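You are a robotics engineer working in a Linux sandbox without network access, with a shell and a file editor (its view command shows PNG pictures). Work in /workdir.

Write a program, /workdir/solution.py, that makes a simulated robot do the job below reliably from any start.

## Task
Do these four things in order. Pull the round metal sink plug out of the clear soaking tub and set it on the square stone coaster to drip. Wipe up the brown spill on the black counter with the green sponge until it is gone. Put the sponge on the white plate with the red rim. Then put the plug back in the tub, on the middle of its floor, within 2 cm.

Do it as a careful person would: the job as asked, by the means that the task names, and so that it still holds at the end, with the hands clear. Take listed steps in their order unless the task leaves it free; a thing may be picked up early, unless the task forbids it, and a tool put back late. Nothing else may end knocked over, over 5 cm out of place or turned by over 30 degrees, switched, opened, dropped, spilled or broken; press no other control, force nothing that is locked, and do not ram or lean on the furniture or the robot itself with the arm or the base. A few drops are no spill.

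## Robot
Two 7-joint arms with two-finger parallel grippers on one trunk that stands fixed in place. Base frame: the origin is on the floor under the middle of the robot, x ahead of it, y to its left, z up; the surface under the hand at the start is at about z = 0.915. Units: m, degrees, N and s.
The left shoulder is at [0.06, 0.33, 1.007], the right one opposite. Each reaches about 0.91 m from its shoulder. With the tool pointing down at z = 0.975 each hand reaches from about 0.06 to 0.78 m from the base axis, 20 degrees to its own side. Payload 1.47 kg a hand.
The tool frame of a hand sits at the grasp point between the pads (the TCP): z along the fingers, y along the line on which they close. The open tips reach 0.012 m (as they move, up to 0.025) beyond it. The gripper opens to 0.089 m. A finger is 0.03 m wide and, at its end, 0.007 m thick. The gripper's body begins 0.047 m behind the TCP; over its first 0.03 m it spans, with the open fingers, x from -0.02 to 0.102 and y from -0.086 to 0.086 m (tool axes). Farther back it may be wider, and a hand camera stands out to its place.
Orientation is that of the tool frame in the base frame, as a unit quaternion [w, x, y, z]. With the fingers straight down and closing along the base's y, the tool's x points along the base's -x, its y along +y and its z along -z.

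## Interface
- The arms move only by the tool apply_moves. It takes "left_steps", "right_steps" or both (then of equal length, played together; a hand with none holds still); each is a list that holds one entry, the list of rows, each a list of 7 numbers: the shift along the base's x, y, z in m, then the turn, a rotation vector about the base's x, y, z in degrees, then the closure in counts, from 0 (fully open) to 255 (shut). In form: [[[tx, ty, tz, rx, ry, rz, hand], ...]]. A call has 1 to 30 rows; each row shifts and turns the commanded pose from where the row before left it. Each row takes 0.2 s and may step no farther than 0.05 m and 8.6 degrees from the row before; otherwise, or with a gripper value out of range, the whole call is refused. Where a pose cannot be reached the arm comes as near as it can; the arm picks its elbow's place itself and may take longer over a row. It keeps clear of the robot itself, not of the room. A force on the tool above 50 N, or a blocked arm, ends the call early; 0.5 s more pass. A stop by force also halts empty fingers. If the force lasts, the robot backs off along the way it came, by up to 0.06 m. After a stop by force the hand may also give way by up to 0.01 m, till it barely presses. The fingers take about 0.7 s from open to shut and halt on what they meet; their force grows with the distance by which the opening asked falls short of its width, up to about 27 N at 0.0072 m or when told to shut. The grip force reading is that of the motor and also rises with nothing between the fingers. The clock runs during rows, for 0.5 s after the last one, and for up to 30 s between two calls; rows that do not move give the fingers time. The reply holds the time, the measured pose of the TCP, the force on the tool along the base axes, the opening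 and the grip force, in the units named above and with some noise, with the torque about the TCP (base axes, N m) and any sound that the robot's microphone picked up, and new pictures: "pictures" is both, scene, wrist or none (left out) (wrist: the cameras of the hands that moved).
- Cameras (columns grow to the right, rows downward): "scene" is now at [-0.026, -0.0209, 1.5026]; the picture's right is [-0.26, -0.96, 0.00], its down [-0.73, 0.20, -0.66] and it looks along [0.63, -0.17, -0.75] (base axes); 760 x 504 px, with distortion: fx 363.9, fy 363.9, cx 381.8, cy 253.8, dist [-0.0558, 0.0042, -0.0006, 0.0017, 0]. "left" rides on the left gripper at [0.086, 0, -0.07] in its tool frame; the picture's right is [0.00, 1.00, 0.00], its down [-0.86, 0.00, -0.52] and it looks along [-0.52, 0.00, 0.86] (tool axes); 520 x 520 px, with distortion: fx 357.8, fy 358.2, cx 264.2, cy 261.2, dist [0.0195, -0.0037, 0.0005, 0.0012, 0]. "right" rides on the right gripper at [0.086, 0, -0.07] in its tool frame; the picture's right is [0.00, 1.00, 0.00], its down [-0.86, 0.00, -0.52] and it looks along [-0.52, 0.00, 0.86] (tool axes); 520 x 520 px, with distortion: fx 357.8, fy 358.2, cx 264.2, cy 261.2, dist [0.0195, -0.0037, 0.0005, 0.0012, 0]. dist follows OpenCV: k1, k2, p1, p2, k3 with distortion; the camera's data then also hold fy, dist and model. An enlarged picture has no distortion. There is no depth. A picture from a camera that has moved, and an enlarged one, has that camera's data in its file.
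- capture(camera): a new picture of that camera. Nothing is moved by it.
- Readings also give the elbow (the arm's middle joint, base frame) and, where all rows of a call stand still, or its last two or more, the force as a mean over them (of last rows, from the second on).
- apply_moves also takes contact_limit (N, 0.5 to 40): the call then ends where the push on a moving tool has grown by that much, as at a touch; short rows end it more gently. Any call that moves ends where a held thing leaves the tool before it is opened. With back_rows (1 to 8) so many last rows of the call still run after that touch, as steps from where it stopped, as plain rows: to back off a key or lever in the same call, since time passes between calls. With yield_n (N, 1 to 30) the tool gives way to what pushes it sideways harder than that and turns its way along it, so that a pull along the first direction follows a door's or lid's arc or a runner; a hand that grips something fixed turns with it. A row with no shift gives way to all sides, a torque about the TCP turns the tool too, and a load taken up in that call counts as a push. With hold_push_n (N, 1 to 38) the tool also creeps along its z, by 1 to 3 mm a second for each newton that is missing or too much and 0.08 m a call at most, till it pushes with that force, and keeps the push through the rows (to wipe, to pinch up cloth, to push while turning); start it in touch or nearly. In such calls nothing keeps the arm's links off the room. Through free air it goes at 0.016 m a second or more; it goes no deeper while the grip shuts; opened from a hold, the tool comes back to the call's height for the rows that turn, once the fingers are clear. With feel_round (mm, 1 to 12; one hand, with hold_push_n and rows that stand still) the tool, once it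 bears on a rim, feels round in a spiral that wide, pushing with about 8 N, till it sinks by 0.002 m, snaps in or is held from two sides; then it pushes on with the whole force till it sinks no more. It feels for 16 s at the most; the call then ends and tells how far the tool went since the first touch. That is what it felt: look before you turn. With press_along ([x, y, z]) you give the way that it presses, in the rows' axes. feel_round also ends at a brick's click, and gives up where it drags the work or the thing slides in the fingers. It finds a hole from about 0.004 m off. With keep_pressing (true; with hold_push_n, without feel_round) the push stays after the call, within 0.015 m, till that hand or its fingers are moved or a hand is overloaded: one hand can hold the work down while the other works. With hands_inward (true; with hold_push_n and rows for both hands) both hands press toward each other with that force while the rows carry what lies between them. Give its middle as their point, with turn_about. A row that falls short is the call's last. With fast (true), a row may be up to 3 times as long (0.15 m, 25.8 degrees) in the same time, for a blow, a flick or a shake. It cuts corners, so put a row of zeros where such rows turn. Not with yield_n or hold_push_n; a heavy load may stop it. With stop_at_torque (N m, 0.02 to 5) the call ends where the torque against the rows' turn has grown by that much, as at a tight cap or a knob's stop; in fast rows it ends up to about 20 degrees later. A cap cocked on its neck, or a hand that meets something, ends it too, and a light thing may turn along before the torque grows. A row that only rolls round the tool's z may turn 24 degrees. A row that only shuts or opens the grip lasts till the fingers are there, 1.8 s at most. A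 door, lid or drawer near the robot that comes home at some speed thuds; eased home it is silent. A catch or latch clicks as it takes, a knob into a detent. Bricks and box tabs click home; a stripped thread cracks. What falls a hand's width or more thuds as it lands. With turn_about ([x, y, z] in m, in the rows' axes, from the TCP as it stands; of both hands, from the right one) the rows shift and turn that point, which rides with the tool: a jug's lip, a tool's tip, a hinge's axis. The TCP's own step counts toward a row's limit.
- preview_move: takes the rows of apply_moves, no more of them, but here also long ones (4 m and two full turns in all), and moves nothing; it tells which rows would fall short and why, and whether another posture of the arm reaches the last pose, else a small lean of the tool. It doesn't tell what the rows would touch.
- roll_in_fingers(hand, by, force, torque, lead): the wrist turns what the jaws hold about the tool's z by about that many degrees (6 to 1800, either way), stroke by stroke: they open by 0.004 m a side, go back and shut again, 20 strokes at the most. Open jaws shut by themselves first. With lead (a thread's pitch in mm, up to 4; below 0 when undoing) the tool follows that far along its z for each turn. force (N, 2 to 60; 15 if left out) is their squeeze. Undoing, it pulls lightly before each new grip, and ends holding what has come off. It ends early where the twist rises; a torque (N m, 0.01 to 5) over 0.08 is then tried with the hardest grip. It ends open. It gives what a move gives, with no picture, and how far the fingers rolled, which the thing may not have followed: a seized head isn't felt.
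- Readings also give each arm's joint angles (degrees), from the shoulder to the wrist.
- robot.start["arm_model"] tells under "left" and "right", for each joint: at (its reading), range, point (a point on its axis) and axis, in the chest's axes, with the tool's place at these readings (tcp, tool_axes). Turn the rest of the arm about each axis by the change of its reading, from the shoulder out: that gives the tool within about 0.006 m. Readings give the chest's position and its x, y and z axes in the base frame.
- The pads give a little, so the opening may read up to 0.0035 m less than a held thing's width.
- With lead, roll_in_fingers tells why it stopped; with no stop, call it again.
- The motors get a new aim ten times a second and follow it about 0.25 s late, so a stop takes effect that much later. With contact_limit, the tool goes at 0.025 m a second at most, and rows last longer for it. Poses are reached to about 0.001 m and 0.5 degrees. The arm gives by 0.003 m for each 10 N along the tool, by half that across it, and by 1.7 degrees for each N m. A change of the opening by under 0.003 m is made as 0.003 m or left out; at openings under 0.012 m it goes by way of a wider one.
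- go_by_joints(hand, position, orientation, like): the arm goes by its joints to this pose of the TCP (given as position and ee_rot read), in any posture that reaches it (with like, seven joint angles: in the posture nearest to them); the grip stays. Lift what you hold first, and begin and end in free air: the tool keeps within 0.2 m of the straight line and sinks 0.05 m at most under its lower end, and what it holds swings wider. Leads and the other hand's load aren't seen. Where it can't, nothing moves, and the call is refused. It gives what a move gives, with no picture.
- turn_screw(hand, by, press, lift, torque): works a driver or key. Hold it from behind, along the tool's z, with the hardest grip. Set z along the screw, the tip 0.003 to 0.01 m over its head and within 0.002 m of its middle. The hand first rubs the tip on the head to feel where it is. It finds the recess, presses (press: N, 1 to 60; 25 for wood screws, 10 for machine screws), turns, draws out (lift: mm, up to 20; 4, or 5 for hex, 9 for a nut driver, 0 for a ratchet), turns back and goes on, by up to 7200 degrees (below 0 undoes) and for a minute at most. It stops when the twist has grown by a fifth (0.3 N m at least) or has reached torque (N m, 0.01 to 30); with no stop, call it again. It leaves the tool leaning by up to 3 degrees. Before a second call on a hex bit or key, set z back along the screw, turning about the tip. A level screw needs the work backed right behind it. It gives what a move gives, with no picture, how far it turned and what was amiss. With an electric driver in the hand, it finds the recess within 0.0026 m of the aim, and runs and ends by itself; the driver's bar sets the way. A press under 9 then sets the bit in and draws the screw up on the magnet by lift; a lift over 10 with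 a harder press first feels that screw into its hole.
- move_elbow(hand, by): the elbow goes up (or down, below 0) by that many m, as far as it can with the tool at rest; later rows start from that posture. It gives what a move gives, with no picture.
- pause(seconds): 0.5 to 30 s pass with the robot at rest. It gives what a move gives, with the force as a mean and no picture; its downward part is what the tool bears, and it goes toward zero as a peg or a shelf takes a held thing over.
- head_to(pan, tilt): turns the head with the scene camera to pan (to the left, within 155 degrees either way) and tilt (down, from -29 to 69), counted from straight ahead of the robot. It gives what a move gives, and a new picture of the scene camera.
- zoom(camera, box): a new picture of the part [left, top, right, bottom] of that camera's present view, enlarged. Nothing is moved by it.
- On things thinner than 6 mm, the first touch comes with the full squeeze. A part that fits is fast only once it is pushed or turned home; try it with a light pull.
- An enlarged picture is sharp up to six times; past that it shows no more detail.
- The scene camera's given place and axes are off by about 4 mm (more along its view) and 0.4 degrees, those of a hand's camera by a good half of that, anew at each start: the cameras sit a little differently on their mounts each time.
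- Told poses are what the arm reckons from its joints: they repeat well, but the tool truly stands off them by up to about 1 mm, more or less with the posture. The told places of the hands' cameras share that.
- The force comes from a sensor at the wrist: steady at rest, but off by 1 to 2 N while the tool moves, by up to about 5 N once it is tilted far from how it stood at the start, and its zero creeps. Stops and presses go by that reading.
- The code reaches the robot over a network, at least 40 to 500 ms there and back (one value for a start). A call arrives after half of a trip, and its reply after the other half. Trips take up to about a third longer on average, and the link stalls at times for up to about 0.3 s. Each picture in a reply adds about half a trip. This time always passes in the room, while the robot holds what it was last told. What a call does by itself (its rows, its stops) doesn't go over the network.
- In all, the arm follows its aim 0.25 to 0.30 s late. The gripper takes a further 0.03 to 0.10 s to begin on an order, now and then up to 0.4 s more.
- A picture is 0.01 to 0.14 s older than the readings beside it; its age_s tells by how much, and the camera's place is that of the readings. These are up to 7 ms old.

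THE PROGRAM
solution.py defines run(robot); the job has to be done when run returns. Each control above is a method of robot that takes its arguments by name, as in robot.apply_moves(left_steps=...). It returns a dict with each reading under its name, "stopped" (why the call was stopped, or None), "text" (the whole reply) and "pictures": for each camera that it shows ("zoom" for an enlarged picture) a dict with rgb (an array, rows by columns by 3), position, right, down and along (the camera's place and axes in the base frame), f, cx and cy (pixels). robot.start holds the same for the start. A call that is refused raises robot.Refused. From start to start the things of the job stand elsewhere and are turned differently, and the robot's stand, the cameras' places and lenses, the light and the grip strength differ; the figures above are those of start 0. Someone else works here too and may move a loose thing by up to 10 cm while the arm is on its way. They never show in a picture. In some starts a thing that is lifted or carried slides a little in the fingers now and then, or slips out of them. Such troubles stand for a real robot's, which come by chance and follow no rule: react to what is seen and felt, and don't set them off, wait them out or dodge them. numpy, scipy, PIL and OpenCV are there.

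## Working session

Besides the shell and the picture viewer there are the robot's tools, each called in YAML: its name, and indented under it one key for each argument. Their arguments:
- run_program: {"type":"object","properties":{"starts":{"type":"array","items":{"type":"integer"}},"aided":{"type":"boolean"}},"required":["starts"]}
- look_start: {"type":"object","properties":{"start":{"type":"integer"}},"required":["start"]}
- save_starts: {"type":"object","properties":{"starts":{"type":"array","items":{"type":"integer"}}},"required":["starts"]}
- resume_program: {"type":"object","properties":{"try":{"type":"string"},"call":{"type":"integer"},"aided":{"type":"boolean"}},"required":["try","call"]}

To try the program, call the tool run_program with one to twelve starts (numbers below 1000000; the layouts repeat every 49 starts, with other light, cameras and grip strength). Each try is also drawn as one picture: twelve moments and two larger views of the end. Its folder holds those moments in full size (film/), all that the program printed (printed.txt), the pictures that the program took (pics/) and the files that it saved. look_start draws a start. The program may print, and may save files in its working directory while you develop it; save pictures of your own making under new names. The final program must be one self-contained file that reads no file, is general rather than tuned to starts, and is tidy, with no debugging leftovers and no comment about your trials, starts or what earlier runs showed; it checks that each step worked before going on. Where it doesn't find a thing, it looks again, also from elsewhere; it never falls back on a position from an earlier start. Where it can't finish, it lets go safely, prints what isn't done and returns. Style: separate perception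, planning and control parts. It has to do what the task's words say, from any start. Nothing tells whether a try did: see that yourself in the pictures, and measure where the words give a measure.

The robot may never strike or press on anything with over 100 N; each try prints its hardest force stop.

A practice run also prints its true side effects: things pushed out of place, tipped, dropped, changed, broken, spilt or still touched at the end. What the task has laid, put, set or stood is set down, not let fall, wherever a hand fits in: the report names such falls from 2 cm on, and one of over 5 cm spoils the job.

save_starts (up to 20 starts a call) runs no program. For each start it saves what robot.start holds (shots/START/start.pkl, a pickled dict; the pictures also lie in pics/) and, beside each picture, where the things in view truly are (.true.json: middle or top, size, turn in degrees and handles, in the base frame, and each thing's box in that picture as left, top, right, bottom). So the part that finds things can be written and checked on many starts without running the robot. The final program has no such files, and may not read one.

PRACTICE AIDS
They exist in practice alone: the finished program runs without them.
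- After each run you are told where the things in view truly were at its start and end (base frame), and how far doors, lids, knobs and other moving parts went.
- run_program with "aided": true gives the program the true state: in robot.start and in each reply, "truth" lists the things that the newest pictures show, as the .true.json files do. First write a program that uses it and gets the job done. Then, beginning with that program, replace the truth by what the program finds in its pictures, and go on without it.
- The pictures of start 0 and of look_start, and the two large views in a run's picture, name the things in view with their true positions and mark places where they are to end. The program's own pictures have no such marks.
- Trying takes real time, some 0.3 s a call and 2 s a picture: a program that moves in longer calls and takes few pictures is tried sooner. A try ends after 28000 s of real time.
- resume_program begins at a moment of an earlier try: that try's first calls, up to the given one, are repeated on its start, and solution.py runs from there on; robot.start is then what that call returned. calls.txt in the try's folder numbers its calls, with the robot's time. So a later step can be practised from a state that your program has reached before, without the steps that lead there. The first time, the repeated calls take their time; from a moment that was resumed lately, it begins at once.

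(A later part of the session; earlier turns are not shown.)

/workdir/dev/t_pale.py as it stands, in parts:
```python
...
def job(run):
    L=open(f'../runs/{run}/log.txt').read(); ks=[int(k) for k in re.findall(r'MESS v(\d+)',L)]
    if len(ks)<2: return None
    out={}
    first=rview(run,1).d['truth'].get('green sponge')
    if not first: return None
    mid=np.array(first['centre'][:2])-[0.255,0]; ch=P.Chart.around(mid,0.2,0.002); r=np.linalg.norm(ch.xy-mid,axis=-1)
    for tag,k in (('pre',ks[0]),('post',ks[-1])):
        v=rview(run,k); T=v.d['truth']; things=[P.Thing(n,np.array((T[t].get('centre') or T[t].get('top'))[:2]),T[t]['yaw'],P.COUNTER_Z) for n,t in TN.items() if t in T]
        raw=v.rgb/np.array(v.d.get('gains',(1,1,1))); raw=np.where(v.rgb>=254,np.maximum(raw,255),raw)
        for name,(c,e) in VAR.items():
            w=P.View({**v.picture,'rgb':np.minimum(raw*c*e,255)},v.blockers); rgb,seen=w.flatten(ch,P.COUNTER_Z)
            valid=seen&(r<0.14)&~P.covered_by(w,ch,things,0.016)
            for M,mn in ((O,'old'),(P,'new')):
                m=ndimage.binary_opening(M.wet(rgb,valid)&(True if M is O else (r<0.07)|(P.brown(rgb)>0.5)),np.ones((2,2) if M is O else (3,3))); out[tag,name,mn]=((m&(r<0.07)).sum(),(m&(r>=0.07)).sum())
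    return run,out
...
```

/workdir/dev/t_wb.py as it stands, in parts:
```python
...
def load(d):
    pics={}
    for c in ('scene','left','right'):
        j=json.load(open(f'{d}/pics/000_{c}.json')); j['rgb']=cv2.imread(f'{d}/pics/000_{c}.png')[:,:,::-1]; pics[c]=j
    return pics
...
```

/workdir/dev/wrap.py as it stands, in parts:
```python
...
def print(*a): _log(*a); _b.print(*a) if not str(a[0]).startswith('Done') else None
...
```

```bash
cd /workdir; cat src/p1_perc.py | sed -n '331,$p'
```

```text
def regions(mask):
    labels, count = ndimage.label(mask)
    return [labels == k for k in range(1, count + 1)]


def covered_by(view, chart, things, margin):
    """Cells of the counter that the things stand on or hide from this view."""
    covered = np.zeros(chart.shape, bool)
    for thing in things:
        top = thing.foot + MODELS[thing.name].height
        for z in np.linspace(COUNTER_Z, top, 6):
            share = (z - COUNTER_Z) / (view.position[2] - COUNTER_Z)
            covered |= thing.gap(chart.xy + share * (view.position[:2] - chart.xy)) < margin
    return covered


@dataclass
class Patch:
    """A brown patch; `evenness` is the share of it that has its usual colour."""
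    points: np.ndarray
    saturation: float
    evenness: float

    @property
    def middle(self):
        return self.points.mean(axis=0)

    def is_puddle(self):
        """Seen clear of glare, a puddle is a deep brown, and too flat to have light and shade."""
        return 0.48 < self.saturation < 0.82 and self.evenness > 0.65


def find_patches(view, chart, things):
    """Brown patches of a puddle's size, the deepest in colour first."""
    rgb, seen = view.flatten(chart, COUNTER_Z)
    mask = wet(rgb, seen & ~covered_by(view, chart, things, 0.008))
    mask = ndimage.binary_fill_holes(ndimage.binary_closing(mask))
    patches = []
    for region in regions(ndimage.binary_opening(mask, iterations=max(1, round(0.003 / chart.cell)))):
        points = chart.xy[region]
        if 0.001 < len(points) * chart.cell ** 2 < 0.02 and np.ptp(points, axis=0).max() < 0.2:
            usual = np.median(rgb[region], axis=0)
            alike = np.abs(rgb[region] - usual).max(axis=-1) < 0.15 * usual[0]
            patches.append(Patch(points, warmth(usual)[0], alike.mean()))
    return sorted(patches, key=lambda patch: -patch.saturation)


def browner(rgb, other, valid):
    """By what share of a puddle's tint one picture is browner than another, exposure and shadows aside."""
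    if valid.sum() < 200:
        return np.zeros(valid.shape)
    rgb, other = (cv2.GaussianBlur(picture, (0, 0), 1.5) for picture in (rgb, other))
    terms = np.dstack([other, other[..., 1] ** 2 / 255, np.ones(valid.shape)])
    alike = valid
    for _ in range(4):
        change = rgb - terms @ np.linalg.lstsq(terms[alike], rgb[alike], rcond=None)[0]
        size = np.linalg.norm(change, axis=-1)
        alike = valid & (size <= 2.5 * np.median(size[valid]))
    excess = change[..., 0] - change[..., 2] - 0.7 * np.abs(change[..., 1])
    plain = ndimage.binary_opening(valid & (excess > max(2.0, 3 * np.median(size[valid]))))
    return plain * np.minimum(excess / 100, 1.0)


@dataclass
class Terrain:
    """The counter: how far each cell lies inside its edge, and where unnamed things stand."""
    chart: Chart
    inside: np.ndarray
    clutter: np.ndarray


def map_terrain(view, things, spill):
    chart = Chart(WORK_LOW, WORK_HIGH, 0.005)
    rgb, seen = view.flatten(chart, COUNTER_Z)
    known = covered_by(view, chart, things, 0.012) | (chart.gap_to(chart.marked(spill)) < 0.02)
    near = np.linalg.norm(chart.xy - np.mean([thing.xy for thing in things], axis=0), axis=-1) < 0.3
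    plain = np.linalg.norm(tint(rgb, seen & near & ~known), axis=-1) < 1
    stretches = regions(ndimage.binary_opening(plain & seen, iterations=2))
    bare = np.any([stretch for stretch in stretches if (stretch & known).any()] or stretches, axis=0)
    counter = np.zeros(chart.shape, np.uint8)
    cv2.fillConvexPoly(counter, cv2.convexHull(np.argwhere(bare)[:, ::-1].astype(np.int32)), 1)
    inside = chart.gap_to(counter == 0)
    clutter = ~(plain | known) & seen & (inside > 0.03)
    clutter = ndimage.binary_opening(ndimage.binary_closing(clutter), iterations=2)
    for region in regions(clutter):
        clutter[region] = region.sum() * chart.cell ** 2 > 0.0025
    return Terrain(chart, inside, clutter)


class Mess:
    """What may be left of the spill: `dirt` falls where the sponge rubs and rises where brown is seen."""

    def __init__(self, spill):
        self.middle = spill.mean(axis=0)
        self.chart = Chart.around(self.middle, 0.20, 0.002)
        self.puddles = self.visible = self.chart.marked(spill)
        self.dirt = self.spread(self.puddles, 0.022)
        self.extent = self.dirt > 0
        self.last = None
        self.rounds = 0

    def area(self, cells):
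        return cells.sum() * self.chart.cell ** 2

    def spread(self, cells, margin):
        """The cells, and less so those that the sponge may push liquid onto."""
        gap = self.chart.gap_to(cells)
        return np.where(gap < 0.004, 1.0, 0.2 * (gap < margin))

    def wiped(self, wipe):
        self.dirt = wipe.left
        self.rounds += 1

    def inspect(self, view, things):
        """Adds puddles, what has been smeared since the last look, and a tenth of what has been taken up."""
        rgb, seen = view.flatten(self.chart, COUNTER_Z)
        near = np.linalg.norm(self.chart.xy - self.middle, axis=-1) < 0.14
        valid = seen & near & ~covered_by(view, self.chart, things, 0.010)
        credible = self.extent | (brown(rgb) > 0.5)
        self.puddles = ndimage.binary_opening(wet(rgb, valid) & credible, np.ones((3, 3)))
        self.dirt = np.maximum(self.dirt, self.spread(self.puddles, 0.012))
        if self.last:
            before, both = self.last[0], valid & self.last[1]
            smeared, taken = browner(rgb, before, both), browner(before, rgb, both)
            self.dirt = np.maximum(self.dirt, ndimage.maximum_filter(np.maximum(smeared, 0.1 * taken), 5))
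            if self.rounds:
                self.visible = self.puddles | (smeared > TRACE)
        self.last = rgb, valid

    def room_beside(self, thing):
        """How far the sponge can keep off a thing and still cover all the brown that shows."""
        nearest = thing.gap(self.chart.xy[self.visible]).min(initial=1.0)
        return np.clip(nearest - 0.008, 0.003, 0.014)

    def gone(self):
        return not self.puddles.any() and self.area(self.dirt > TRACE) < 1e-4
```

run_program:
  starts: [327,7777,52011,40,41,42,43,44,45,46,47,48]

```text
start 327: the program ran to its end; ended at 241 s after 100 calls; force stops 0; side effects: none; picture: runs/032_start327/film.png
truly, at the start (base frame, m): plug middle [0.731, 0.07, 0.932], turned -90.0 degrees; travertine coaster middle [0.465, 0.055, 0.919], turned -64.0 degrees; green sponge middle [0.88, 0.28, 0.93]; side plate middle [0.521, -0.204, 0.925], turned -57.0 degrees
truly, at the end (base frame, m): plug middle [0.731, 0.071, 0.932], turned -93.0 degrees; travertine coaster middle [0.465, 0.055, 0.919], turned -64.0 degrees; green sponge middle [0.521, -0.204, 0.936]; side plate middle [0.521, -0.204, 0.925], turned -57.0 degrees; soak tub top [0.731, 0.07, 0.919], turned -90.0 degrees
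Done: finding the things.
Trying again: the plug is not in the fingers.
Done: setting the plug on the coaster.
Done: wiping up the spill.
Done: putting the sponge on the plate.
Done: putting the plug back in the tub.
Done: checking the result.

start 7777: the program ran to its end; ended at 223 s after 79 calls; force stops 0; side effects: none; picture: runs/032_start7777/film.png
truly, at the start (base frame, m): plug middle [0.432, -0.03, 0.932], turned -90.0 degrees; travertine coaster middle [0.274, 0.088, 0.919], turned -147.0 degrees; green sponge middle [0.68, 0.18, 0.93]; side plate middle [0.266, -0.251, 0.925], turned -3.0 degrees; soak tub top [0.432, -0.03, 0.919], turned -90.0 degrees; soaking tub middle [0.432, -0.03, 0.945], turned -90.0 degrees; nut dish middle [0.472, -0.26, 0.938], turned -90.0 degrees; pecan in its shell middle [0.545, -0.435, 0.931], turned -90.0 degrees
truly, at the end (base frame, m): plug middle [0.432, -0.03, 0.932], turned -89.0 degrees; travertine coaster middle [0.274, 0.088, 0.919], turned -147.0 degrees; green sponge middle [0.267, -0.254, 0.936]; side plate middle [0.266, -0.251, 0.925], turned -3.0 degrees; soak tub top [0.432, -0.03, 0.919], turned -90.0 degrees
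truly, parts that move: citrus press lever turns from 0 (shut) to 92 (open) degrees: 0 at the start, 0 to 0 on the way, 0 at the end
Done: finding the things.
Done: setting the plug on the coaster.
Done: wiping up the spill.
Done: putting the sponge on the plate.
Done: putting the plug back in the tub.
Done: checking the result.

start 52011: the program ran to its end; ended at 254 s after 91 calls; force stops 0; side effects: none; picture: runs/032_start52011/film.png
truly, at the start (base frame, m): plug middle [0.584, 0.02, 0.932], turned -90.0 degrees; travertine coaster middle [0.432, 0.103, 0.919], turned -29.0 degrees; green sponge middle [0.83, 0.23, 0.93]; side plate middle [0.426, -0.233, 0.925], turned 23.0 degrees; soak tub top [0.584, 0.02, 0.919], turned -90.0 degrees; soaking tub middle [0.584, 0.02, 0.945], turned -90.0 degrees; nut dish middle [0.624, -0.21, 0.938], turned -90.0 degrees
truly, at the end (base frame, m): plug middle [0.581, 0.019, 0.932], turned -96.0 degrees; travertine coaster middle [0.432, 0.103, 0.919], turned -29.0 degrees; green sponge middle [0.426, -0.232, 0.936]; side plate middle [0.426, -0.233, 0.925], turned 23.0 degrees; soak tub top [0.584, 0.02, 0.919], turned -90.0 degrees
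truly, parts that move: citrus press lever turns from 0 (shut) to 92 (open) degrees: 0 at the start, 0 to 0 on the way, 0 at the end
Done: finding the things.
Done: setting the plug on the coaster.
Done: wiping up the spill.
Done: putting the sponge on the plate.
Done: putting the plug back in the tub.
Done: checking the result.

start 40: the program ran to its end; ended at 237 s after 86 calls; force stops 0; side effects: none; picture: runs/032_start40/film.png
truly, at the start (base frame, m): plug middle [0.5, 0.008, 0.932], turned -90.0 degrees; travertine coaster middle [0.213, 0.247, 0.919], turned -174.0 degrees; green sponge middle [0.68, 0.28, 0.93]; side plate middle [0.364, -0.209, 0.925], turned -166.0 degrees; soak tub top [0.5, 0.008, 0.919], turned -90.0 degrees; soaking tub middle [0.5, 0.008, 0.945], turned -90.0 degrees; nut dish middle [0.54, -0.222, 0.938], turned -90.0 degrees; pecan in its shell middle [0.545, -0.335, 0.931], turned -90.0 degrees
truly, at the end (base frame, m): plug middle [0.5, 0.012, 0.932], turned -106.0 degrees; travertine coaster middle [0.213, 0.247, 0.919], turned -174.0 degrees; green sponge middle [0.366, -0.21, 0.936]; side plate middle [0.364, -0.209, 0.925], turned -166.0 degrees; soak tub top [0.5, 0.008, 0.919], turned -90.0 degrees
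truly, parts that move: citrus press lever turns from 0 (shut) to 92 (open) degrees: 0 at the start, 0 to 0 on the way, 0 at the end
Done: finding the things.
Done: setting the plug on the coaster.
Done: wiping up the spill.
Done: putting the sponge on the plate.
Done: putting the plug back in the tub.
Done: checking the result.

start 41: the program ran to its end; ended at 211 s after 94 calls; force stops 0; side effects: none; picture: runs/032_start41/film.png
truly, at the start (base frame, m): plug middle [0.729, 0.07, 0.932], turned -90.0 degrees; travertine coaster middle [0.482, 0.05, 0.919], turned 108.0 degrees; green sponge middle [0.78, 0.28, 0.93]; side plate middle [0.404, -0.219, 0.925], turned 23.0 degrees; soak tub top [0.729, 0.07, 0.919], turned -90.0 degrees; pecan in its shell middle [0.645, -0.335, 0.931], turned -90.0 degrees
truly, at the end (base frame, m): plug middle [0.73, 0.074, 0.932], turned -92.0 degrees; travertine coaster middle [0.483, 0.05, 0.919], turned 108.0 degrees; green sponge middle [0.406, -0.216, 0.936]; side plate middle [0.404, -0.219, 0.925], turned 22.0 degrees; soak tub top [0.729, 0.07, 0.919], turned -90.0 degrees
truly, parts that move: citrus press lever turns from 0 (shut) to 92 (open) degrees: 0 at the start, 0 to 0 on the way, 0 at the end; pecan cracker lever turns from 0 (shut) to 92 (open) degrees: 0 at the start, 0 to 0 on the way, 0 at the end
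Done: finding the things.
Done: setting the plug on the coaster.
Done: wiping up the spill.
Done: putting the sponge on the plate.
Done: putting the plug back in the tub.
Done: checking the result.

start 42: the program ran to its end; ended at 190 s after 81 calls; force stops 0; side effects: none; picture: runs/032_start42/film.png
truly, at the start (base frame, m): plug middle [0.456, -0.03, 0.932], turned -90.0 degrees; travertine coaster middle [0.293, 0.026, 0.919], turned -80.0 degrees; green sponge middle [0.73, 0.18, 0.93]; side plate middle [0.296, -0.18, 0.925], turned -90.0 degrees; soak tub top [0.456, -0.03, 0.919], turned -90.0 degrees; soaking tub middle [0.456, -0.03, 0.945], turned -90.0 degrees; nut dish middle [0.496, -0.26, 0.938], turned -90.0 degrees
truly, at the end (base frame, m): plug middle [0.457, -0.03, 0.932], turned -90.0 degrees; travertine coaster middle [0.293, 0.026, 0.919], turned -79.0 degrees; green sponge middle [0.296, -0.179, 0.936]; side plate middle [0.296, -0.18, 0.925], turned -90.0 degrees; soak tub top [0.456, -0.03, 0.919], turned -90.0 degrees
truly, parts that move: citrus press lever turns from 0 (shut) to 92 (open) degrees: 0 at the start, 0 to 0 on the way, 0 at the end
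Done: finding the things.
Done: setting the plug on the coaster.
Done: wiping up the spill.
Done: putting the sponge on the plate.
Done: putting the plug back in the tub.
Done: checking the result.

start 43: the program ran to its end; ended at 210 s after 89 calls; force stops 0; side effects: none; picture: runs/032_start43/film.png
truly, at the start (base frame, m): plug middle [0.55, 0.037, 0.932], turned -90.0 degrees; travertine coaster middle [0.346, 0.089, 0.919], turned -52.0 degrees; green sponge middle [0.73, 0.28, 0.93]; side plate middle [0.419, -0.212, 0.925], turned -10.0 degrees; soak tub top [0.55, 0.037, 0.919], turned -90.0 degrees; soaking tub middle [0.55, 0.037, 0.945], turned -90.0 degrees; nut dish middle [0.59, -0.193, 0.938], turned -90.0 degrees; pecan in its shell middle [0.595, -0.335, 0.931], turned -90.0 degrees
truly, at the end (base frame, m): plug middle [0.55, 0.033, 0.932], turned -92.0 degrees; travertine coaster middle [0.346, 0.089, 0.919], turned -52.0 degrees; green sponge middle [0.418, -0.213, 0.936]; side plate middle [0.419, -0.212, 0.925], turned -10.0 degrees; soak tub top [0.55, 0.037, 0.919], turned -90.0 degrees
truly, parts that move: citrus press lever turns from 0 (shut) to 92 (open) degrees: 0 at the start, 0 to 0 on the way, 0 at the end
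Done: finding the things.
Done: setting the plug on the coaster.
Done: wiping up the spill.
Done: putting the sponge on the plate.
Done: putting the plug back in the tub.
Done: checking the result.

start 44: the program ran to its end; ended at 210 s after 89 calls; force stops 0; side effects: none; picture: runs/032_start44/film.png
truly, at the start (base frame, m): plug middle [0.608, 0.02, 0.932], turned -90.0 degrees; travertine coaster middle [0.429, -0.078, 0.919], turned -2.0 degrees; green sponge middle [0.73, 0.23, 0.93]; side plate middle [0.415, -0.357, 0.925], turned -88.0 degrees; soak tub top [0.608, 0.02, 0.919], turned -90.0 degrees; nut dish middle [0.648, -0.21, 0.938], turned -90.0 degrees; soaking tub middle [0.608, 0.02, 0.945], turned -90.0 degrees; pecan in its shell middle [0.595, -0.385, 0.931], turned -90.0 degrees; pecan in its shell middle [0.595, -0.417, 0.931], turned -83.0 degrees
truly, at the end (base frame, m): plug middle [0.609, 0.018, 0.932], turned -94.0 degrees; travertine coaster middle [0.429, -0.078, 0.919], turned -2.0 degrees; green sponge middle [0.413, -0.356, 0.936]; side plate middle [0.415, -0.357, 0.925], turned -88.0 degrees; soak tub top [0.608, 0.02, 0.919], turned -90.0 degrees
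truly, parts that move: citrus press lever turns from 0 (shut) to 92 (open) degrees: 0 at the start, 0 to 0 on the way, 0 at the end
Done: finding the things.
Done: setting the plug on the coaster.
Done: wiping up the spill.
Done: putting the sponge on the plate.
Done: putting the plug back in the tub.
Done: checking the result.

start 45: the program ran to its end; ended at 251 s after 94 calls; force stops 0; side effects: none; picture: runs/032_start45/film.png
truly, at the start (base frame, m): plug middle [0.656, 0.02, 0.932], turned -90.0 degrees; travertine coaster middle [0.39, -0.025, 0.919], turned -171.0 degrees; green sponge middle [0.78, 0.23, 0.93]; side plate middle [0.363, -0.305, 0.925], turned 36.0 degrees; soak tub top [0.656, 0.02, 0.919], turned -90.0 degrees; soaking tub middle [0.656, 0.02, 0.945], turned -90.0 degrees; nut dish middle [0.696, -0.21, 0.938], turned -90.0 degrees
truly, at the end (base frame, m): plug middle [0.655, 0.018, 0.932], turned -91.0 degrees; travertine coaster middle [0.39, -0.025, 0.919], turned -171.0 degrees; green sponge middle [0.362, -0.303, 0.936]; side plate middle [0.363, -0.305, 0.925], turned 36.0 degrees; soak tub top [0.656, 0.02, 0.919], turned -90.0 degrees
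truly, parts that move: citrus press lever turns from 0 (shut) to 92 (open) degrees: 0 at the start, 0 to 0 on the way, 0 at the end
Done: finding the things.
Done: setting the plug on the coaster.
Done: wiping up the spill.
Done: putting the sponge on the plate.
Done: putting the plug back in the tub.
Done: checking the result.

start 46: the program ran to its end; ended at 295 s after 123 calls; force stops 0; side effects: none; picture: runs/032_start46/film.png
truly, at the start (base frame, m): plug middle [0.652, 0.02, 0.932], turned -90.0 degrees; travertine coaster middle [0.362, 0.047, 0.919], turned 112.0 degrees; green sponge middle [0.78, 0.23, 0.93]; side plate middle [0.37, -0.249, 0.925], turned -150.0 degrees; soak tub top [0.652, 0.02, 0.919], turned -90.0 degrees; soaking tub middle [0.652, 0.02, 0.945], turned -90.0 degrees
truly, at the end (base frame, m): plug middle [0.652, 0.019, 0.932], turned -99.0 degrees; travertine coaster middle [0.362, 0.047, 0.919], turned 112.0 degrees; green sponge middle [0.37, -0.25, 0.936]; side plate middle [0.37, -0.249, 0.925], turned -150.0 degrees; soak tub top [0.652, 0.02, 0.919], turned -90.0 degrees
Done: finding the things.
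Trying again: the fingers met something above the plug.
Trying again: the plug is not in the fingers.
Trying again: the plug is not in the fingers.
Done: setting the plug on the coaster.
Done: wiping up the spill.
Done: putting the sponge on the plate.
Done: putting the plug back in the tub.
Done: checking the result.

start 47: the program ran to its end; ended at 233 s after 90 calls; force stops 0; side effects: none; picture: runs/032_start47/film.png
truly, at the start (base frame, m): plug middle [0.674, 0.02, 0.932], turned -90.0 degrees; travertine coaster middle [0.408, 0.078, 0.919], turned -57.0 degrees; green sponge middle [0.73, 0.23, 0.93]; side plate middle [0.339, -0.209, 0.925], turned -30.0 degrees; soak tub top [0.674, 0.02, 0.919], turned -90.0 degrees; soaking tub middle [0.674, 0.02, 0.945], turned -90.0 degrees; nut dish middle [0.714, -0.21, 0.938], turned -90.0 degrees; pecan in its shell middle [0.595, -0.385, 0.931], turned -90.0 degrees
truly, at the end (base frame, m): plug middle [0.675, 0.024, 0.932], turned -91.0 degrees; travertine coaster middle [0.408, 0.078, 0.919], turned -57.0 degrees; green sponge middle [0.342, -0.206, 0.936]; side plate middle [0.339, -0.209, 0.925], turned -30.0 degrees; soak tub top [0.674, 0.02, 0.919], turned -90.0 degrees
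truly, parts that move: citrus press lever turns from 0 (shut) to 92 (open) degrees: 0 at the start, 0 to 0 on the way, 0 at the end; pecan cracker lever turns from 0 (shut) to 92 (open) degrees: 0 at the start, 0 to 0 on the way, 0 at the end
Done: finding the things.
Done: setting the plug on the coaster.
Done: wiping up the spill.
Done: putting the sponge on the plate.
Done: putting the plug back in the tub.
Done: checking the result.

start 48: the program ran to its end; ended at 272 s after 113 calls; force stops 0; side effects: utility sink drain plug was dropped, not set down; plug was let fall 7 cm into its place; picture: runs/032_start48/film.png
truly, at the start (base frame, m): plug middle [0.429, 0.02, 0.932], turned -90.0 degrees; travertine coaster middle [0.256, 0.221, 0.919], turned -37.0 degrees; green sponge middle [0.68, 0.23, 0.93]; side plate middle [0.27, -0.19, 0.925], turned 178.0 degrees; soak tub top [0.429, 0.02, 0.919], turned -90.0 degrees; soaking tub middle [0.429, 0.02, 0.945], turned -90.0 degrees; nut dish middle [0.469, -0.21, 0.938], turned -90.0 degrees; pecan in its shell middle [0.545, -0.385, 0.931], turned -90.0 degrees
truly, at the end (base frame, m): plug middle [0.433, 0.018, 0.932], turned -100.0 degrees; travertine coaster middle [0.256, 0.221, 0.919], turned -37.0 degrees; green sponge middle [0.269, -0.192, 0.936]; side plate middle [0.27, -0.19, 0.925], turned 178.0 degrees; soak tub top [0.429, 0.02, 0.919], turned -90.0 degrees
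truly, parts that move: citrus press lever turns from 0 (shut) to 92 (open) degrees: 0 at the start, 0 to 0 on the way, 0 at the end
Done: finding the things.
Trying again: the plug is not in the fingers.
Done: setting the plug on the coaster.
Done: wiping up the spill.
Done: putting the sponge on the plate.
Done: putting the plug back in the tub.
Done: checking the result.
```

```bash
cd /workdir; cmp solution.py dev/final_v2.py && echo same; cat runs/032_start48/printed.txt; cat runs/032_start48/calls.txt | head -50 | tr '\n' ';'; echo; ls runs/032_start48/pics | tr '\n' ' '; echo; cat runs/032_start46/calls.txt | head -60 | tr '\n' ';'; echo;  cat runs/032_start327/calls.txt | head -36 | tr '\n' ';'
```

```text
same
Done: finding the things.
Trying again: the plug is not in the fingers.
Done: setting the plug on the coaster.
Done: wiping up the spill.
Done: putting the sponge on the plate.
Done: putting the plug back in the tub.
Done: checking the result.
1 5.2 s apply_moves;2 6.5 s head_to;3 16.5 s apply_moves;4 16.6 s capture;5 20.6 s zoom;6 23.2 s apply_moves;7 23.3 s capture;8 26.3 s apply_moves;9 31.4 s apply_moves;10 31.6 s zoom;11 35.3 s apply_moves;12 35.4 s zoom;13 37.7 s apply_moves;14 37.8 s zoom;15 41.3 s apply_moves;16 41.4 s zoom;17 42.8 s apply_moves;18 43.6 s apply_moves;19 44.9 s apply_moves;20 48.9 s apply_moves;21 50.1 s apply_moves;22 51.7 s apply_moves;23 58.3 s pause;24 58.4 s capture;25 60.9 s apply_moves;26 61.7 s apply_moves;27 61.8 s zoom;28 65.5 s apply_moves;29 65.6 s zoom;30 66.8 s apply_moves;31 67.7 s apply_moves;32 68.9 s apply_moves;33 72.9 s apply_moves;34 74.1 s apply_moves;35 75.7 s apply_moves;36 82.3 s pause;37 82.4 s capture;38 84.6 s apply_moves;39 88.6 s apply_moves;40 88.7 s zoom;41 90.3 s apply_moves;42 92.6 s apply_moves;43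 94.0 s apply_moves;44 96.0 s apply_moves;45 96.1 s zoom;46 102.5 s apply_moves;47 106.8 s apply_moves;48 106.9 s zoom;49 108.7 s apply_moves;50 108.8 s zoom;
000_left.json 000_left.png 000_right.json 000_right.png 000_scene.json 000_scene.png 003_scene.json 003_scene.png 006_left.json 006_left.png 007_zoom.json 007_zoom.png 010_left.json 010_left.png 014_zoom.json 014_zoom.png 016_zoom.json 016_zoom.png 019_zoom.json 019_zoom.png 021_zoom.json 021_zoom.png 032_scene.json 032_scene.png 035_zoom.json 035_zoom.png 038_zoom.json 038_zoom.png 048_scene.json 048_scene.png 052_zoom.json 052_zoom.png 058_zoom.json 058_zoom.png 062_zoom.json 062_zoom.png 065_zoom.json 065_zoom.png 068_left.json 068_left.png 074_scene.json 074_scene.png 075_zoom.json 075_zoom.png 085_scene.json 085_scene.png 086_zoom.json 086_zoom.png 096_scene.json 096_scene.png 097_zoom.json 097_zoom.png 105_scene.json 105_scene.png 106_zoom.json 106_zoom.png 107_scene.json 107_scene.png 110_zoom.json 110_zoom.png 116_zoom.json 116_zoom.png 120_zoom.json 120_zoom.png 122_zoom.json 122_zoom.png 127_scene.json 127_scene.png 130_zoom.json 130_zoom.png 136_zoom.json 136_zoom.png 138_scene.json 138_scene.png 139_zoom.json 139_zoom.png 
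1 5.5 s apply_moves;2 7.0 s head_to;3 13.5 s zoom;4 17.8 s apply_moves;5 18.2 s capture;6 21.9 s apply_moves;7 22.3 s zoom;8 26.4 s apply_moves;9 26.8 s zoom;10 28.4 s apply_moves;11 32.0 s apply_moves;12 33.6 s apply_moves;13 33.9 s zoom;14 39.0 s apply_moves;15 39.3 s zoom;16 43.6 s apply_moves;17 43.9 s zoom;18 45.5 s apply_moves;19 46.8 s apply_moves;20 48.2 s apply_moves;21 52.5 s apply_moves;22 54.4 s apply_moves;23 56.2 s apply_moves;24 63.1 s pause;25 63.4 s capture;26 67.8 s apply_moves;27 70.0 s apply_moves;28 72.3 s apply_moves;29 72.7 s zoom;30 74.5 s apply_moves;31 74.9 s zoom;32 77.3 s apply_moves;33 81.6 s apply_moves;34 83.3 s apply_moves;35 83.7 s capture;36 86.1 s apply_moves;37 87.9 s apply_moves;38 88.2 s zoom;39 90.2 s apply_moves;40 90.6 s zoom;41 92.2 s apply_moves;42 96.5 s apply_moves;43 98.1 s apply_moves;44 98.5 s capture;45 101.3 s apply_moves;46 104.8 s apply_moves;47 105.1 s zoom;48 107.2 s apply_moves;49 110.0 s apply_moves;50 111.6 s apply_moves;51 113.7 s apply_moves;52 114.1 s zoom;53 121.0 s apply_moves;54 121.3 s zoom;55 123.5 s apply_moves;56 123.9 s zoom;57 125.9 s apply_moves;58 130.2 s apply_moves;59 130.5 s capture;60 132.8 s apply_moves;
1 5.3 s apply_moves;2 6.6 s head_to;3 12.7 s zoom;4 17.1 s apply_moves;5 17.2 s capture;6 20.4 s apply_moves;7 20.6 s zoom;8 24.5 s apply_moves;9 24.7 s zoom;10 26.1 s apply_moves;11 30.2 s apply_moves;12 31.8 s apply_moves;13 33.5 s apply_moves;14 40.2 s pause;15 41.7 s apply_moves;16 41.9 s zoom;17 46.0 s apply_moves;18 46.1 s zoom;19 47.6 s apply_moves;20 51.9 s apply_moves;21 53.5 s apply_moves;22 55.2 s apply_moves;23 62.0 s pause;24 62.2 s capture;25 65.5 s apply_moves;26 69.4 s apply_moves;27 69.6 s zoom;28 71.5 s apply_moves;29 74.3 s apply_moves;30 75.8 s apply_moves;31 77.8 s apply_moves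;32 78.0 s zoom;33 83.2 s apply_moves;34 83.4 s zoom;35 85.6 s apply_moves;36 85.8 s zoom;
```

View /workdir/runs/032_start48/film.png

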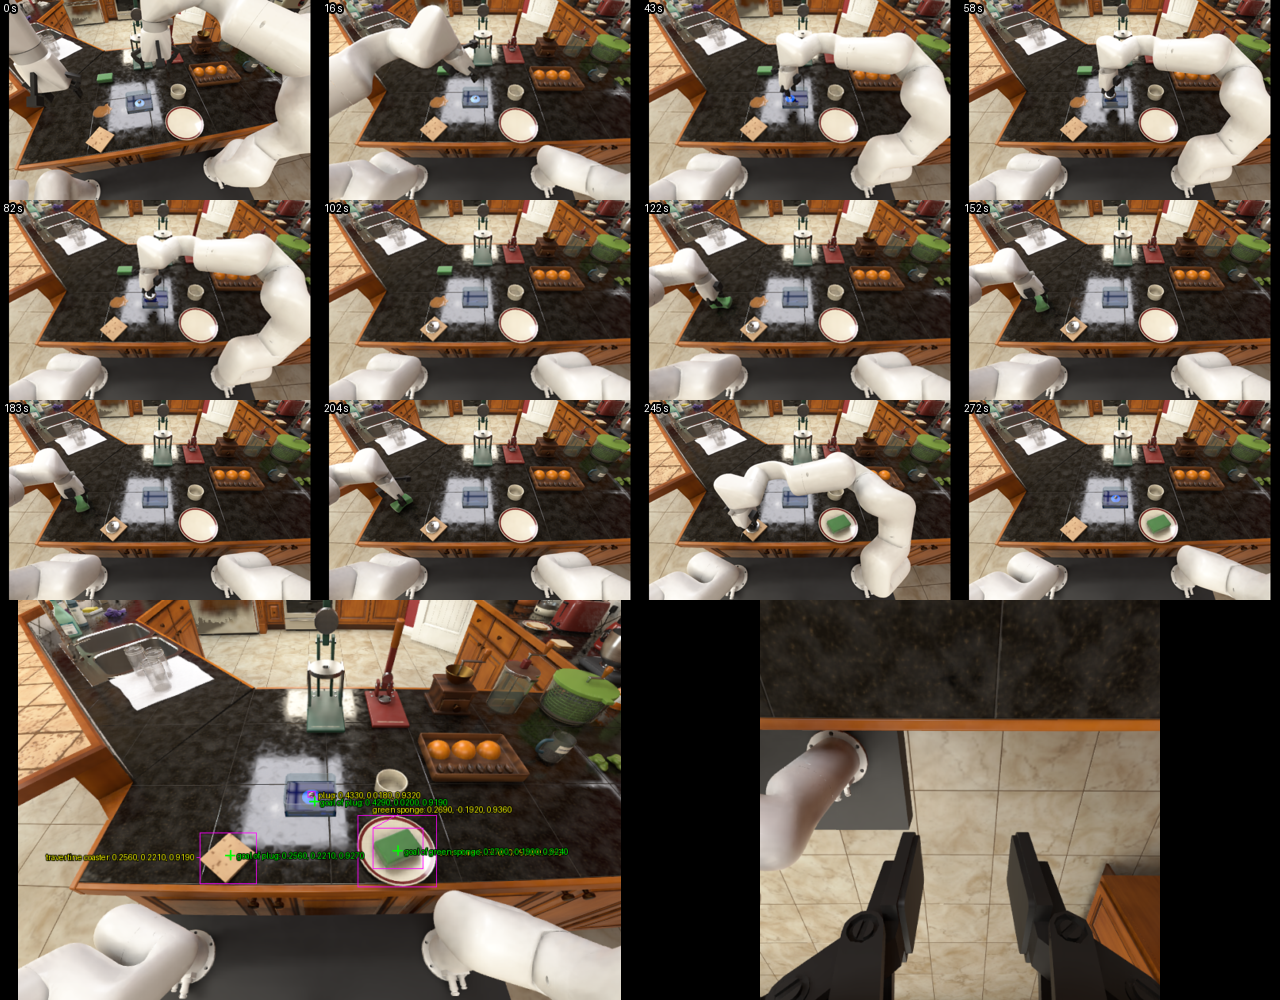

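```bash
cd /workdir; python3 - <<'E'
import cv2,numpy as np,json
d='runs/032_start48/pics/'
ims=[]
for n in ['014_zoom','016_zoom','019_zoom','021_zoom','032_scene','035_zoom','038_zoom','048_scene','052_zoom','122_zoom','130_zoom','136_zoom']:
    im=cv2.imread(d+n+'.png')
    if 'scene' in n: im=im[170:310,300:440]
    im=cv2.resize(im,(380,380),interpolation=cv2.INTER_CUBIC); cv2.putText(im,n,(5,20),0,0.7,(0,255,255),2); ims.append(im)
    j=json.load(open(d+n+'.json')); print(n,np.round(j['position'],3))
cv2.imwrite('dev/m1.png',np.vstack([np.hstack(ims[k:k+4]) for k in (0,4,8)]))
E
tail -22 runs/032_start48/calls.txt | tr '\n' ';'; printf 'def run(robot):\n    print(robot.start["text"])\n' > solution.py
```

```text
014_zoom [0.497 0.088 1.132]
016_zoom [0.49  0.075 1.072]
019_zoom [0.467 0.125 1.132]
021_zoom [0.468 0.124 1.072]
032_scene [-0.026 -0.     1.499]
035_zoom [0.481 0.116 1.132]
038_zoom [0.481 0.118 1.071]
048_scene [-0.026 -0.     1.499]
052_zoom [0.283 0.311 1.054]
122_zoom [0.289 0.302 1.077]
130_zoom [0.491 0.075 1.103]
136_zoom [0.491 0.076 1.15 ]
92 223.3 s apply_moves;93 223.4 s zoom;94 230.0 s apply_moves;95 235.4 s apply_moves;96 235.5 s zoom;97 237.7 s apply_moves;98 237.8 s zoom;99 239.0 s apply_moves;100 243.1 s apply_moves;101 244.5 s apply_moves;102 244.6 s capture;103 246.1 s apply_moves;104 250.5 s apply_moves;105 250.6 s zoom;106 253.6 s apply_moves;107 258.8 s apply_moves;108 260.0 s apply_moves;109 261.8 s apply_moves;110 261.9 s zoom;111 268.7 s apply_moves;112 268.8 s capture;113 271.5 s zoom;
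```

View /workdir/dev/m1.png

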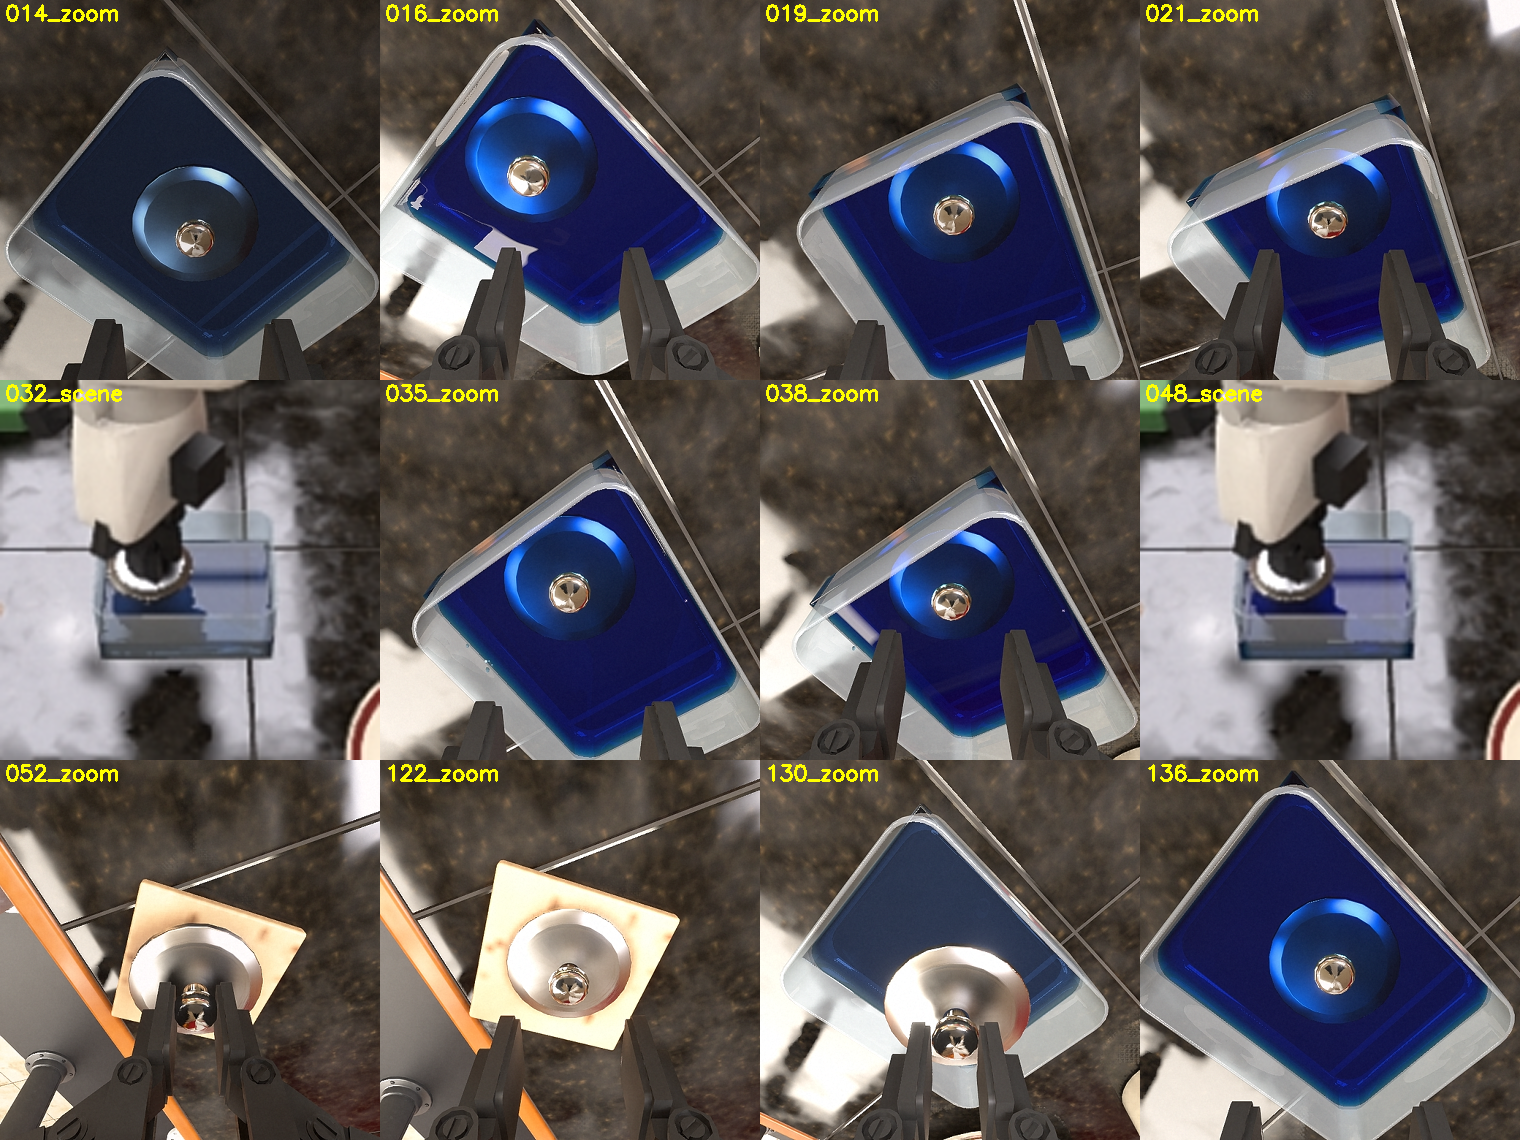

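resume_program:
  try: "032_start48"
  call: 25

```text
start 48: the program ran to its end; ended at 61 s after 0 calls; force stops 0; side effects: utility sink drain plug was dropped, not set down; plug was let fall 7 cm into its place; picture: runs/033_start48/film.png
truly, at the start (base frame, m): plug middle [0.429, 0.02, 0.932], turned -90.0 degrees; travertine coaster middle [0.256, 0.221, 0.919], turned -37.0 degrees; green sponge middle [0.68, 0.23, 0.93]; side plate middle [0.27, -0.19, 0.925], turned 178.0 degrees; soak tub top [0.429, 0.02, 0.919], turned -90.0 degrees; soaking tub middle [0.429, 0.02, 0.945], turned -90.0 degrees; nut dish middle [0.469, -0.21, 0.938], turned -90.0 degrees; pecan in its shell middle [0.545, -0.385, 0.931], turned -90.0 degrees
truly, at the end (base frame, m): plug middle [0.434, 0.049, 0.932], turned -89.0 degrees; travertine coaster middle [0.256, 0.221, 0.919], turned -37.0 degrees; green sponge middle [0.68, 0.23, 0.93]; side plate middle [0.27, -0.19, 0.925], turned 178.0 degrees; soak tub top [0.429, 0.02, 0.919], turned -90.0 degrees; soaking tub middle [0.429, 0.02, 0.945], turned -90.0 degrees; nut dish middle [0.469, -0.21, 0.938], turned -90.0 degrees
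clock: 60.9
left_position: [0.1997, 0.5794, 1.2299]
left_ee_rot: [0.001, 1.0, -0.001, 0.001]
left_force: [0.2, 0.3, -0.4]
left_torque: [-0.04, 0.02, 0.0]
left_gripper_width: 0.0887
left_finger_force: 0.1
left_joint angles: [4.5, -38.8, -32.4, 96.7, -21.7, 115.7, -31.7]
left_elbow: [-0.0859, 0.3699, 1.263]
right_position: [0.4309, 0.0452, 1.0334]
right_ee_rot: [0.0, 0.886, 0.463, 0.0]
right_force: [0.1, -0.1, -0.1]
right_torque: [0.01, 0.01, 0.0]
right_gripper_width: 0.0
right_finger_force: 19.5
right_joint angles: [3.8, 13.4, 47.2, 94.1, -10.1, 76.8, -2.7]
right_elbow: [0.1598, -0.2851, 1.2841]
right joints allow a turn about the tool's z of: [180.0, -200.0]
chest position: [-0.0, 0.0001, 1.007]
chest axes: [[1.0, 0.0, 0.0], [0.0, 1.0, 0.0], [0.0, 0.0, 1.0]]
head pan, tilt: [0.0, 52.0]
stopped in row 3 (right hand): the held thing left the tool; the commanded pose is now the measured one
```

```bash
cd /workdir; cat > solution.py <<'E'
def run(robot):
    s = robot.start
    print({k: s[k] for k in ('right_position', 'right_force', 'right_torque', 'right_gripper_width', 'right_finger_force')})
    r = robot.capture(camera='right')
    for t in r.get('truth', []):
        if t['name'] in ('plug', 'soak tub'): print(t)
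    robot.zoom(camera='scene', box=[335, 205, 405, 275])
E
echo "earlier slips (hand position after the stop):"; grep -H "the held" runs/*/log.txt | grep -v NOTE | sed 's/runs\///; s/\/log.txt//' | cut -c1-125 | head -60
```

```text
earlier slips (hand position after the stop):
009_start2:  #87 t200 l n2  p[0.4488, 0.084, 0.9818] F[-0.1, 0.1, 0.0] w0.0000 ff21.4 q4 117 q7 -1 el[0.09, 0.31, 1.3] STOP s
009_start2:  #95 t212 l n2  p[0.4465, 0.0852, 0.9825] F[0.2, -0.1, -0.2] w0.0000 ff23.0 q4 118 q7 -1 el[0.09, 0.31, 1.3] STOP
009_start2:  #104 t225 l n14  p[0.4511, 0.081, 0.9804] F[-0.1, 0.3, -0.4] w0.0000 ff22.1 q4 117 q7 -0 el[0.1, 0.31, 1.3] STOP
009_start2:  #112 t237 l n2  p[0.4449, 0.0823, 0.9822] F[0.1, -0.1, 0.3] w0.0000 ff22.2 q4 118 q7 -0 el[0.09, 0.31, 1.3] STOP
009_start25:  #69 t171 r n23  p[0.3297, 0.0463, 0.9721] F[0.0, -0.2, 0.3] w0.0000 ff22.0 q4 118 q7 -3 el[0.08, -0.29, 1.3] ST
012_start49:  #73 t157 l n2  p[0.3424, 0.125, 0.9825] F[-0.4, 0.2, -0.2] w0.0000 ff22.8 q4 138 q7 -4 el[-0.01, 0.36, 1.3] STO
013_start109:  #12 t34 l n6  p[0.4018, -0.026, 1.019] F[0.5, -0.5, 0.2] w0.0000 ff22.4 q4 105 q7 1 el[0.11, 0.29, 1.3] STOP s
014_start149:  #14 t39 l n6  p[0.6501, 0.0234, 1.0154] F[-0.1, 0.1, -0.1] w0.0000 ff19.0 q4 49 q7 4 el[0.28, 0.24, 1.19] STOP
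019_start33:  #19 t41 l n6  p[0.7239, 0.1021, 1.029] F[-0.2, 0.2, 0.0] w0.0000 ff19.9 q4 48 q7 0 el[0.29, 0.25, 1.18] STOP st
026_start57:  #14 t32 l n6  p[0.6402, 0.0726, 1.0073] F[-0.1, 0.5, 0.4] w0.0000 ff21.0 q4 61 q7 5 el[0.26, 0.26, 1.21] STOP s
026_start57:  #94 t198 l n6  p[0.6449, 0.1048, 1.0163] F[0.5, 0.3, -0.4] w0.0000 ff23.3 q4 64 q7 -35 el[0.26, 0.28, 1.22] STO
031_start981:  #13 t36 l n5  p[0.6301, 0.022, 0.9932] F[-0.1, 0.3, 0.3] w0.0000 ff20.7 q4 58 q7 4 el[0.27, 0.24, 1.2] STOP st
```

resume_program:
  try: "032_start48"
  call: 21
  aided: true

```text
start 48: the program ran to its end; ended at 50 s after 2 calls; force stops 0; side effects: utility sink drain plug is still touched; picture: runs/034_start48/film.png
truly, at the start (base frame, m): plug middle [0.429, 0.02, 0.932], turned -90.0 degrees; travertine coaster middle [0.256, 0.221, 0.919], turned -37.0 degrees; green sponge middle [0.68, 0.23, 0.93]; side plate middle [0.27, -0.19, 0.925], turned 178.0 degrees; soak tub top [0.429, 0.02, 0.919], turned -90.0 degrees; soaking tub middle [0.429, 0.02, 0.945], turned -90.0 degrees; nut dish middle [0.469, -0.21, 0.938], turned -90.0 degrees; pecan in its shell middle [0.545, -0.385, 0.931], turned -90.0 degrees
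truly, at the end (base frame, m): plug middle [0.434, 0.049, 0.933], turned -93.0 degrees; travertine coaster middle [0.256, 0.221, 0.919], turned -37.0 degrees; green sponge middle [0.68, 0.23, 0.93]; side plate middle [0.27, -0.19, 0.925], turned 178.0 degrees; soak tub top [0.429, 0.02, 0.919], turned -90.0 degrees; soaking tub middle [0.429, 0.02, 0.945], turned -90.0 degrees; nut dish middle [0.469, -0.21, 0.938], turned -90.0 degrees; pecan in its shell middle [0.545, -0.385, 0.931], turned -90.0 degrees
{'right_position': [0.4309, 0.0451, 0.9526], 'right_force': [0.1, -0.1, 0.1], 'right_torque': [0.01, 0.01, 0.0], 'right_gripper_width': 0.0201, 'right_finger_force': 26.9}
{'name': 'plug', 'centre': [0.434, 0.049, 0.933], 'size': [0.068, 0.068, 0.027], 'yaw': -93.0, 'tilt': 0, 'foot_top_z': [0.919, 0.946], 'handles': [[0.434, 0.049, 0.942]]}
{'name': 'soak tub', 'top': [0.429, 0.02, 0.919], 'size': [0.134, 0.104], 'yaw': -90.0}
```

resume_program:
  try: "032_start48"
  call: 23
  aided: true

```text
start 48: the program ran to its end; ended at 59 s after 2 calls; force stops 0; side effects: utility sink drain plug is still touched; picture: runs/035_start48/film.png
truly, at the start (base frame, m): plug middle [0.429, 0.02, 0.932], turned -90.0 degrees; travertine coaster middle [0.256, 0.221, 0.919], turned -37.0 degrees; green sponge middle [0.68, 0.23, 0.93]; side plate middle [0.27, -0.19, 0.925], turned 178.0 degrees; soak tub top [0.429, 0.02, 0.919], turned -90.0 degrees; soaking tub middle [0.429, 0.02, 0.945], turned -90.0 degrees; nut dish middle [0.469, -0.21, 0.938], turned -90.0 degrees; pecan in its shell middle [0.545, -0.385, 0.931], turned -90.0 degrees
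truly, at the end (base frame, m): plug middle [0.434, 0.048, 0.966], turned -89.0 degrees; travertine coaster middle [0.256, 0.221, 0.919], turned -37.0 degrees; green sponge middle [0.68, 0.23, 0.93]; side plate middle [0.27, -0.19, 0.925], turned 178.0 degrees; soak tub top [0.429, 0.02, 0.919], turned -90.0 degrees; soaking tub middle [0.429, 0.02, 0.945], turned -90.0 degrees; nut dish middle [0.469, -0.21, 0.938], turned -90.0 degrees; pecan in its shell middle [0.545, -0.385, 0.931], turned -90.0 degrees
{'right_position': [0.4311, 0.0448, 0.9925], 'right_force': [0.0, -0.1, -0.5], 'right_torque': [0.01, 0.01, 0.0], 'right_gripper_width': 0.0201, 'right_finger_force': 26.9}
{'name': 'plug', 'centre': [0.434, 0.048, 0.966], 'size': [0.068, 0.068, 0.027], 'yaw': -89.0, 'tilt': 0, 'foot_top_z': [0.952, 0.98], 'handles': [[0.434, 0.048, 0.975]]}
{'name': 'soak tub', 'top': [0.429, 0.02, 0.919], 'size': [0.134, 0.104], 'yaw': -90.0}
```

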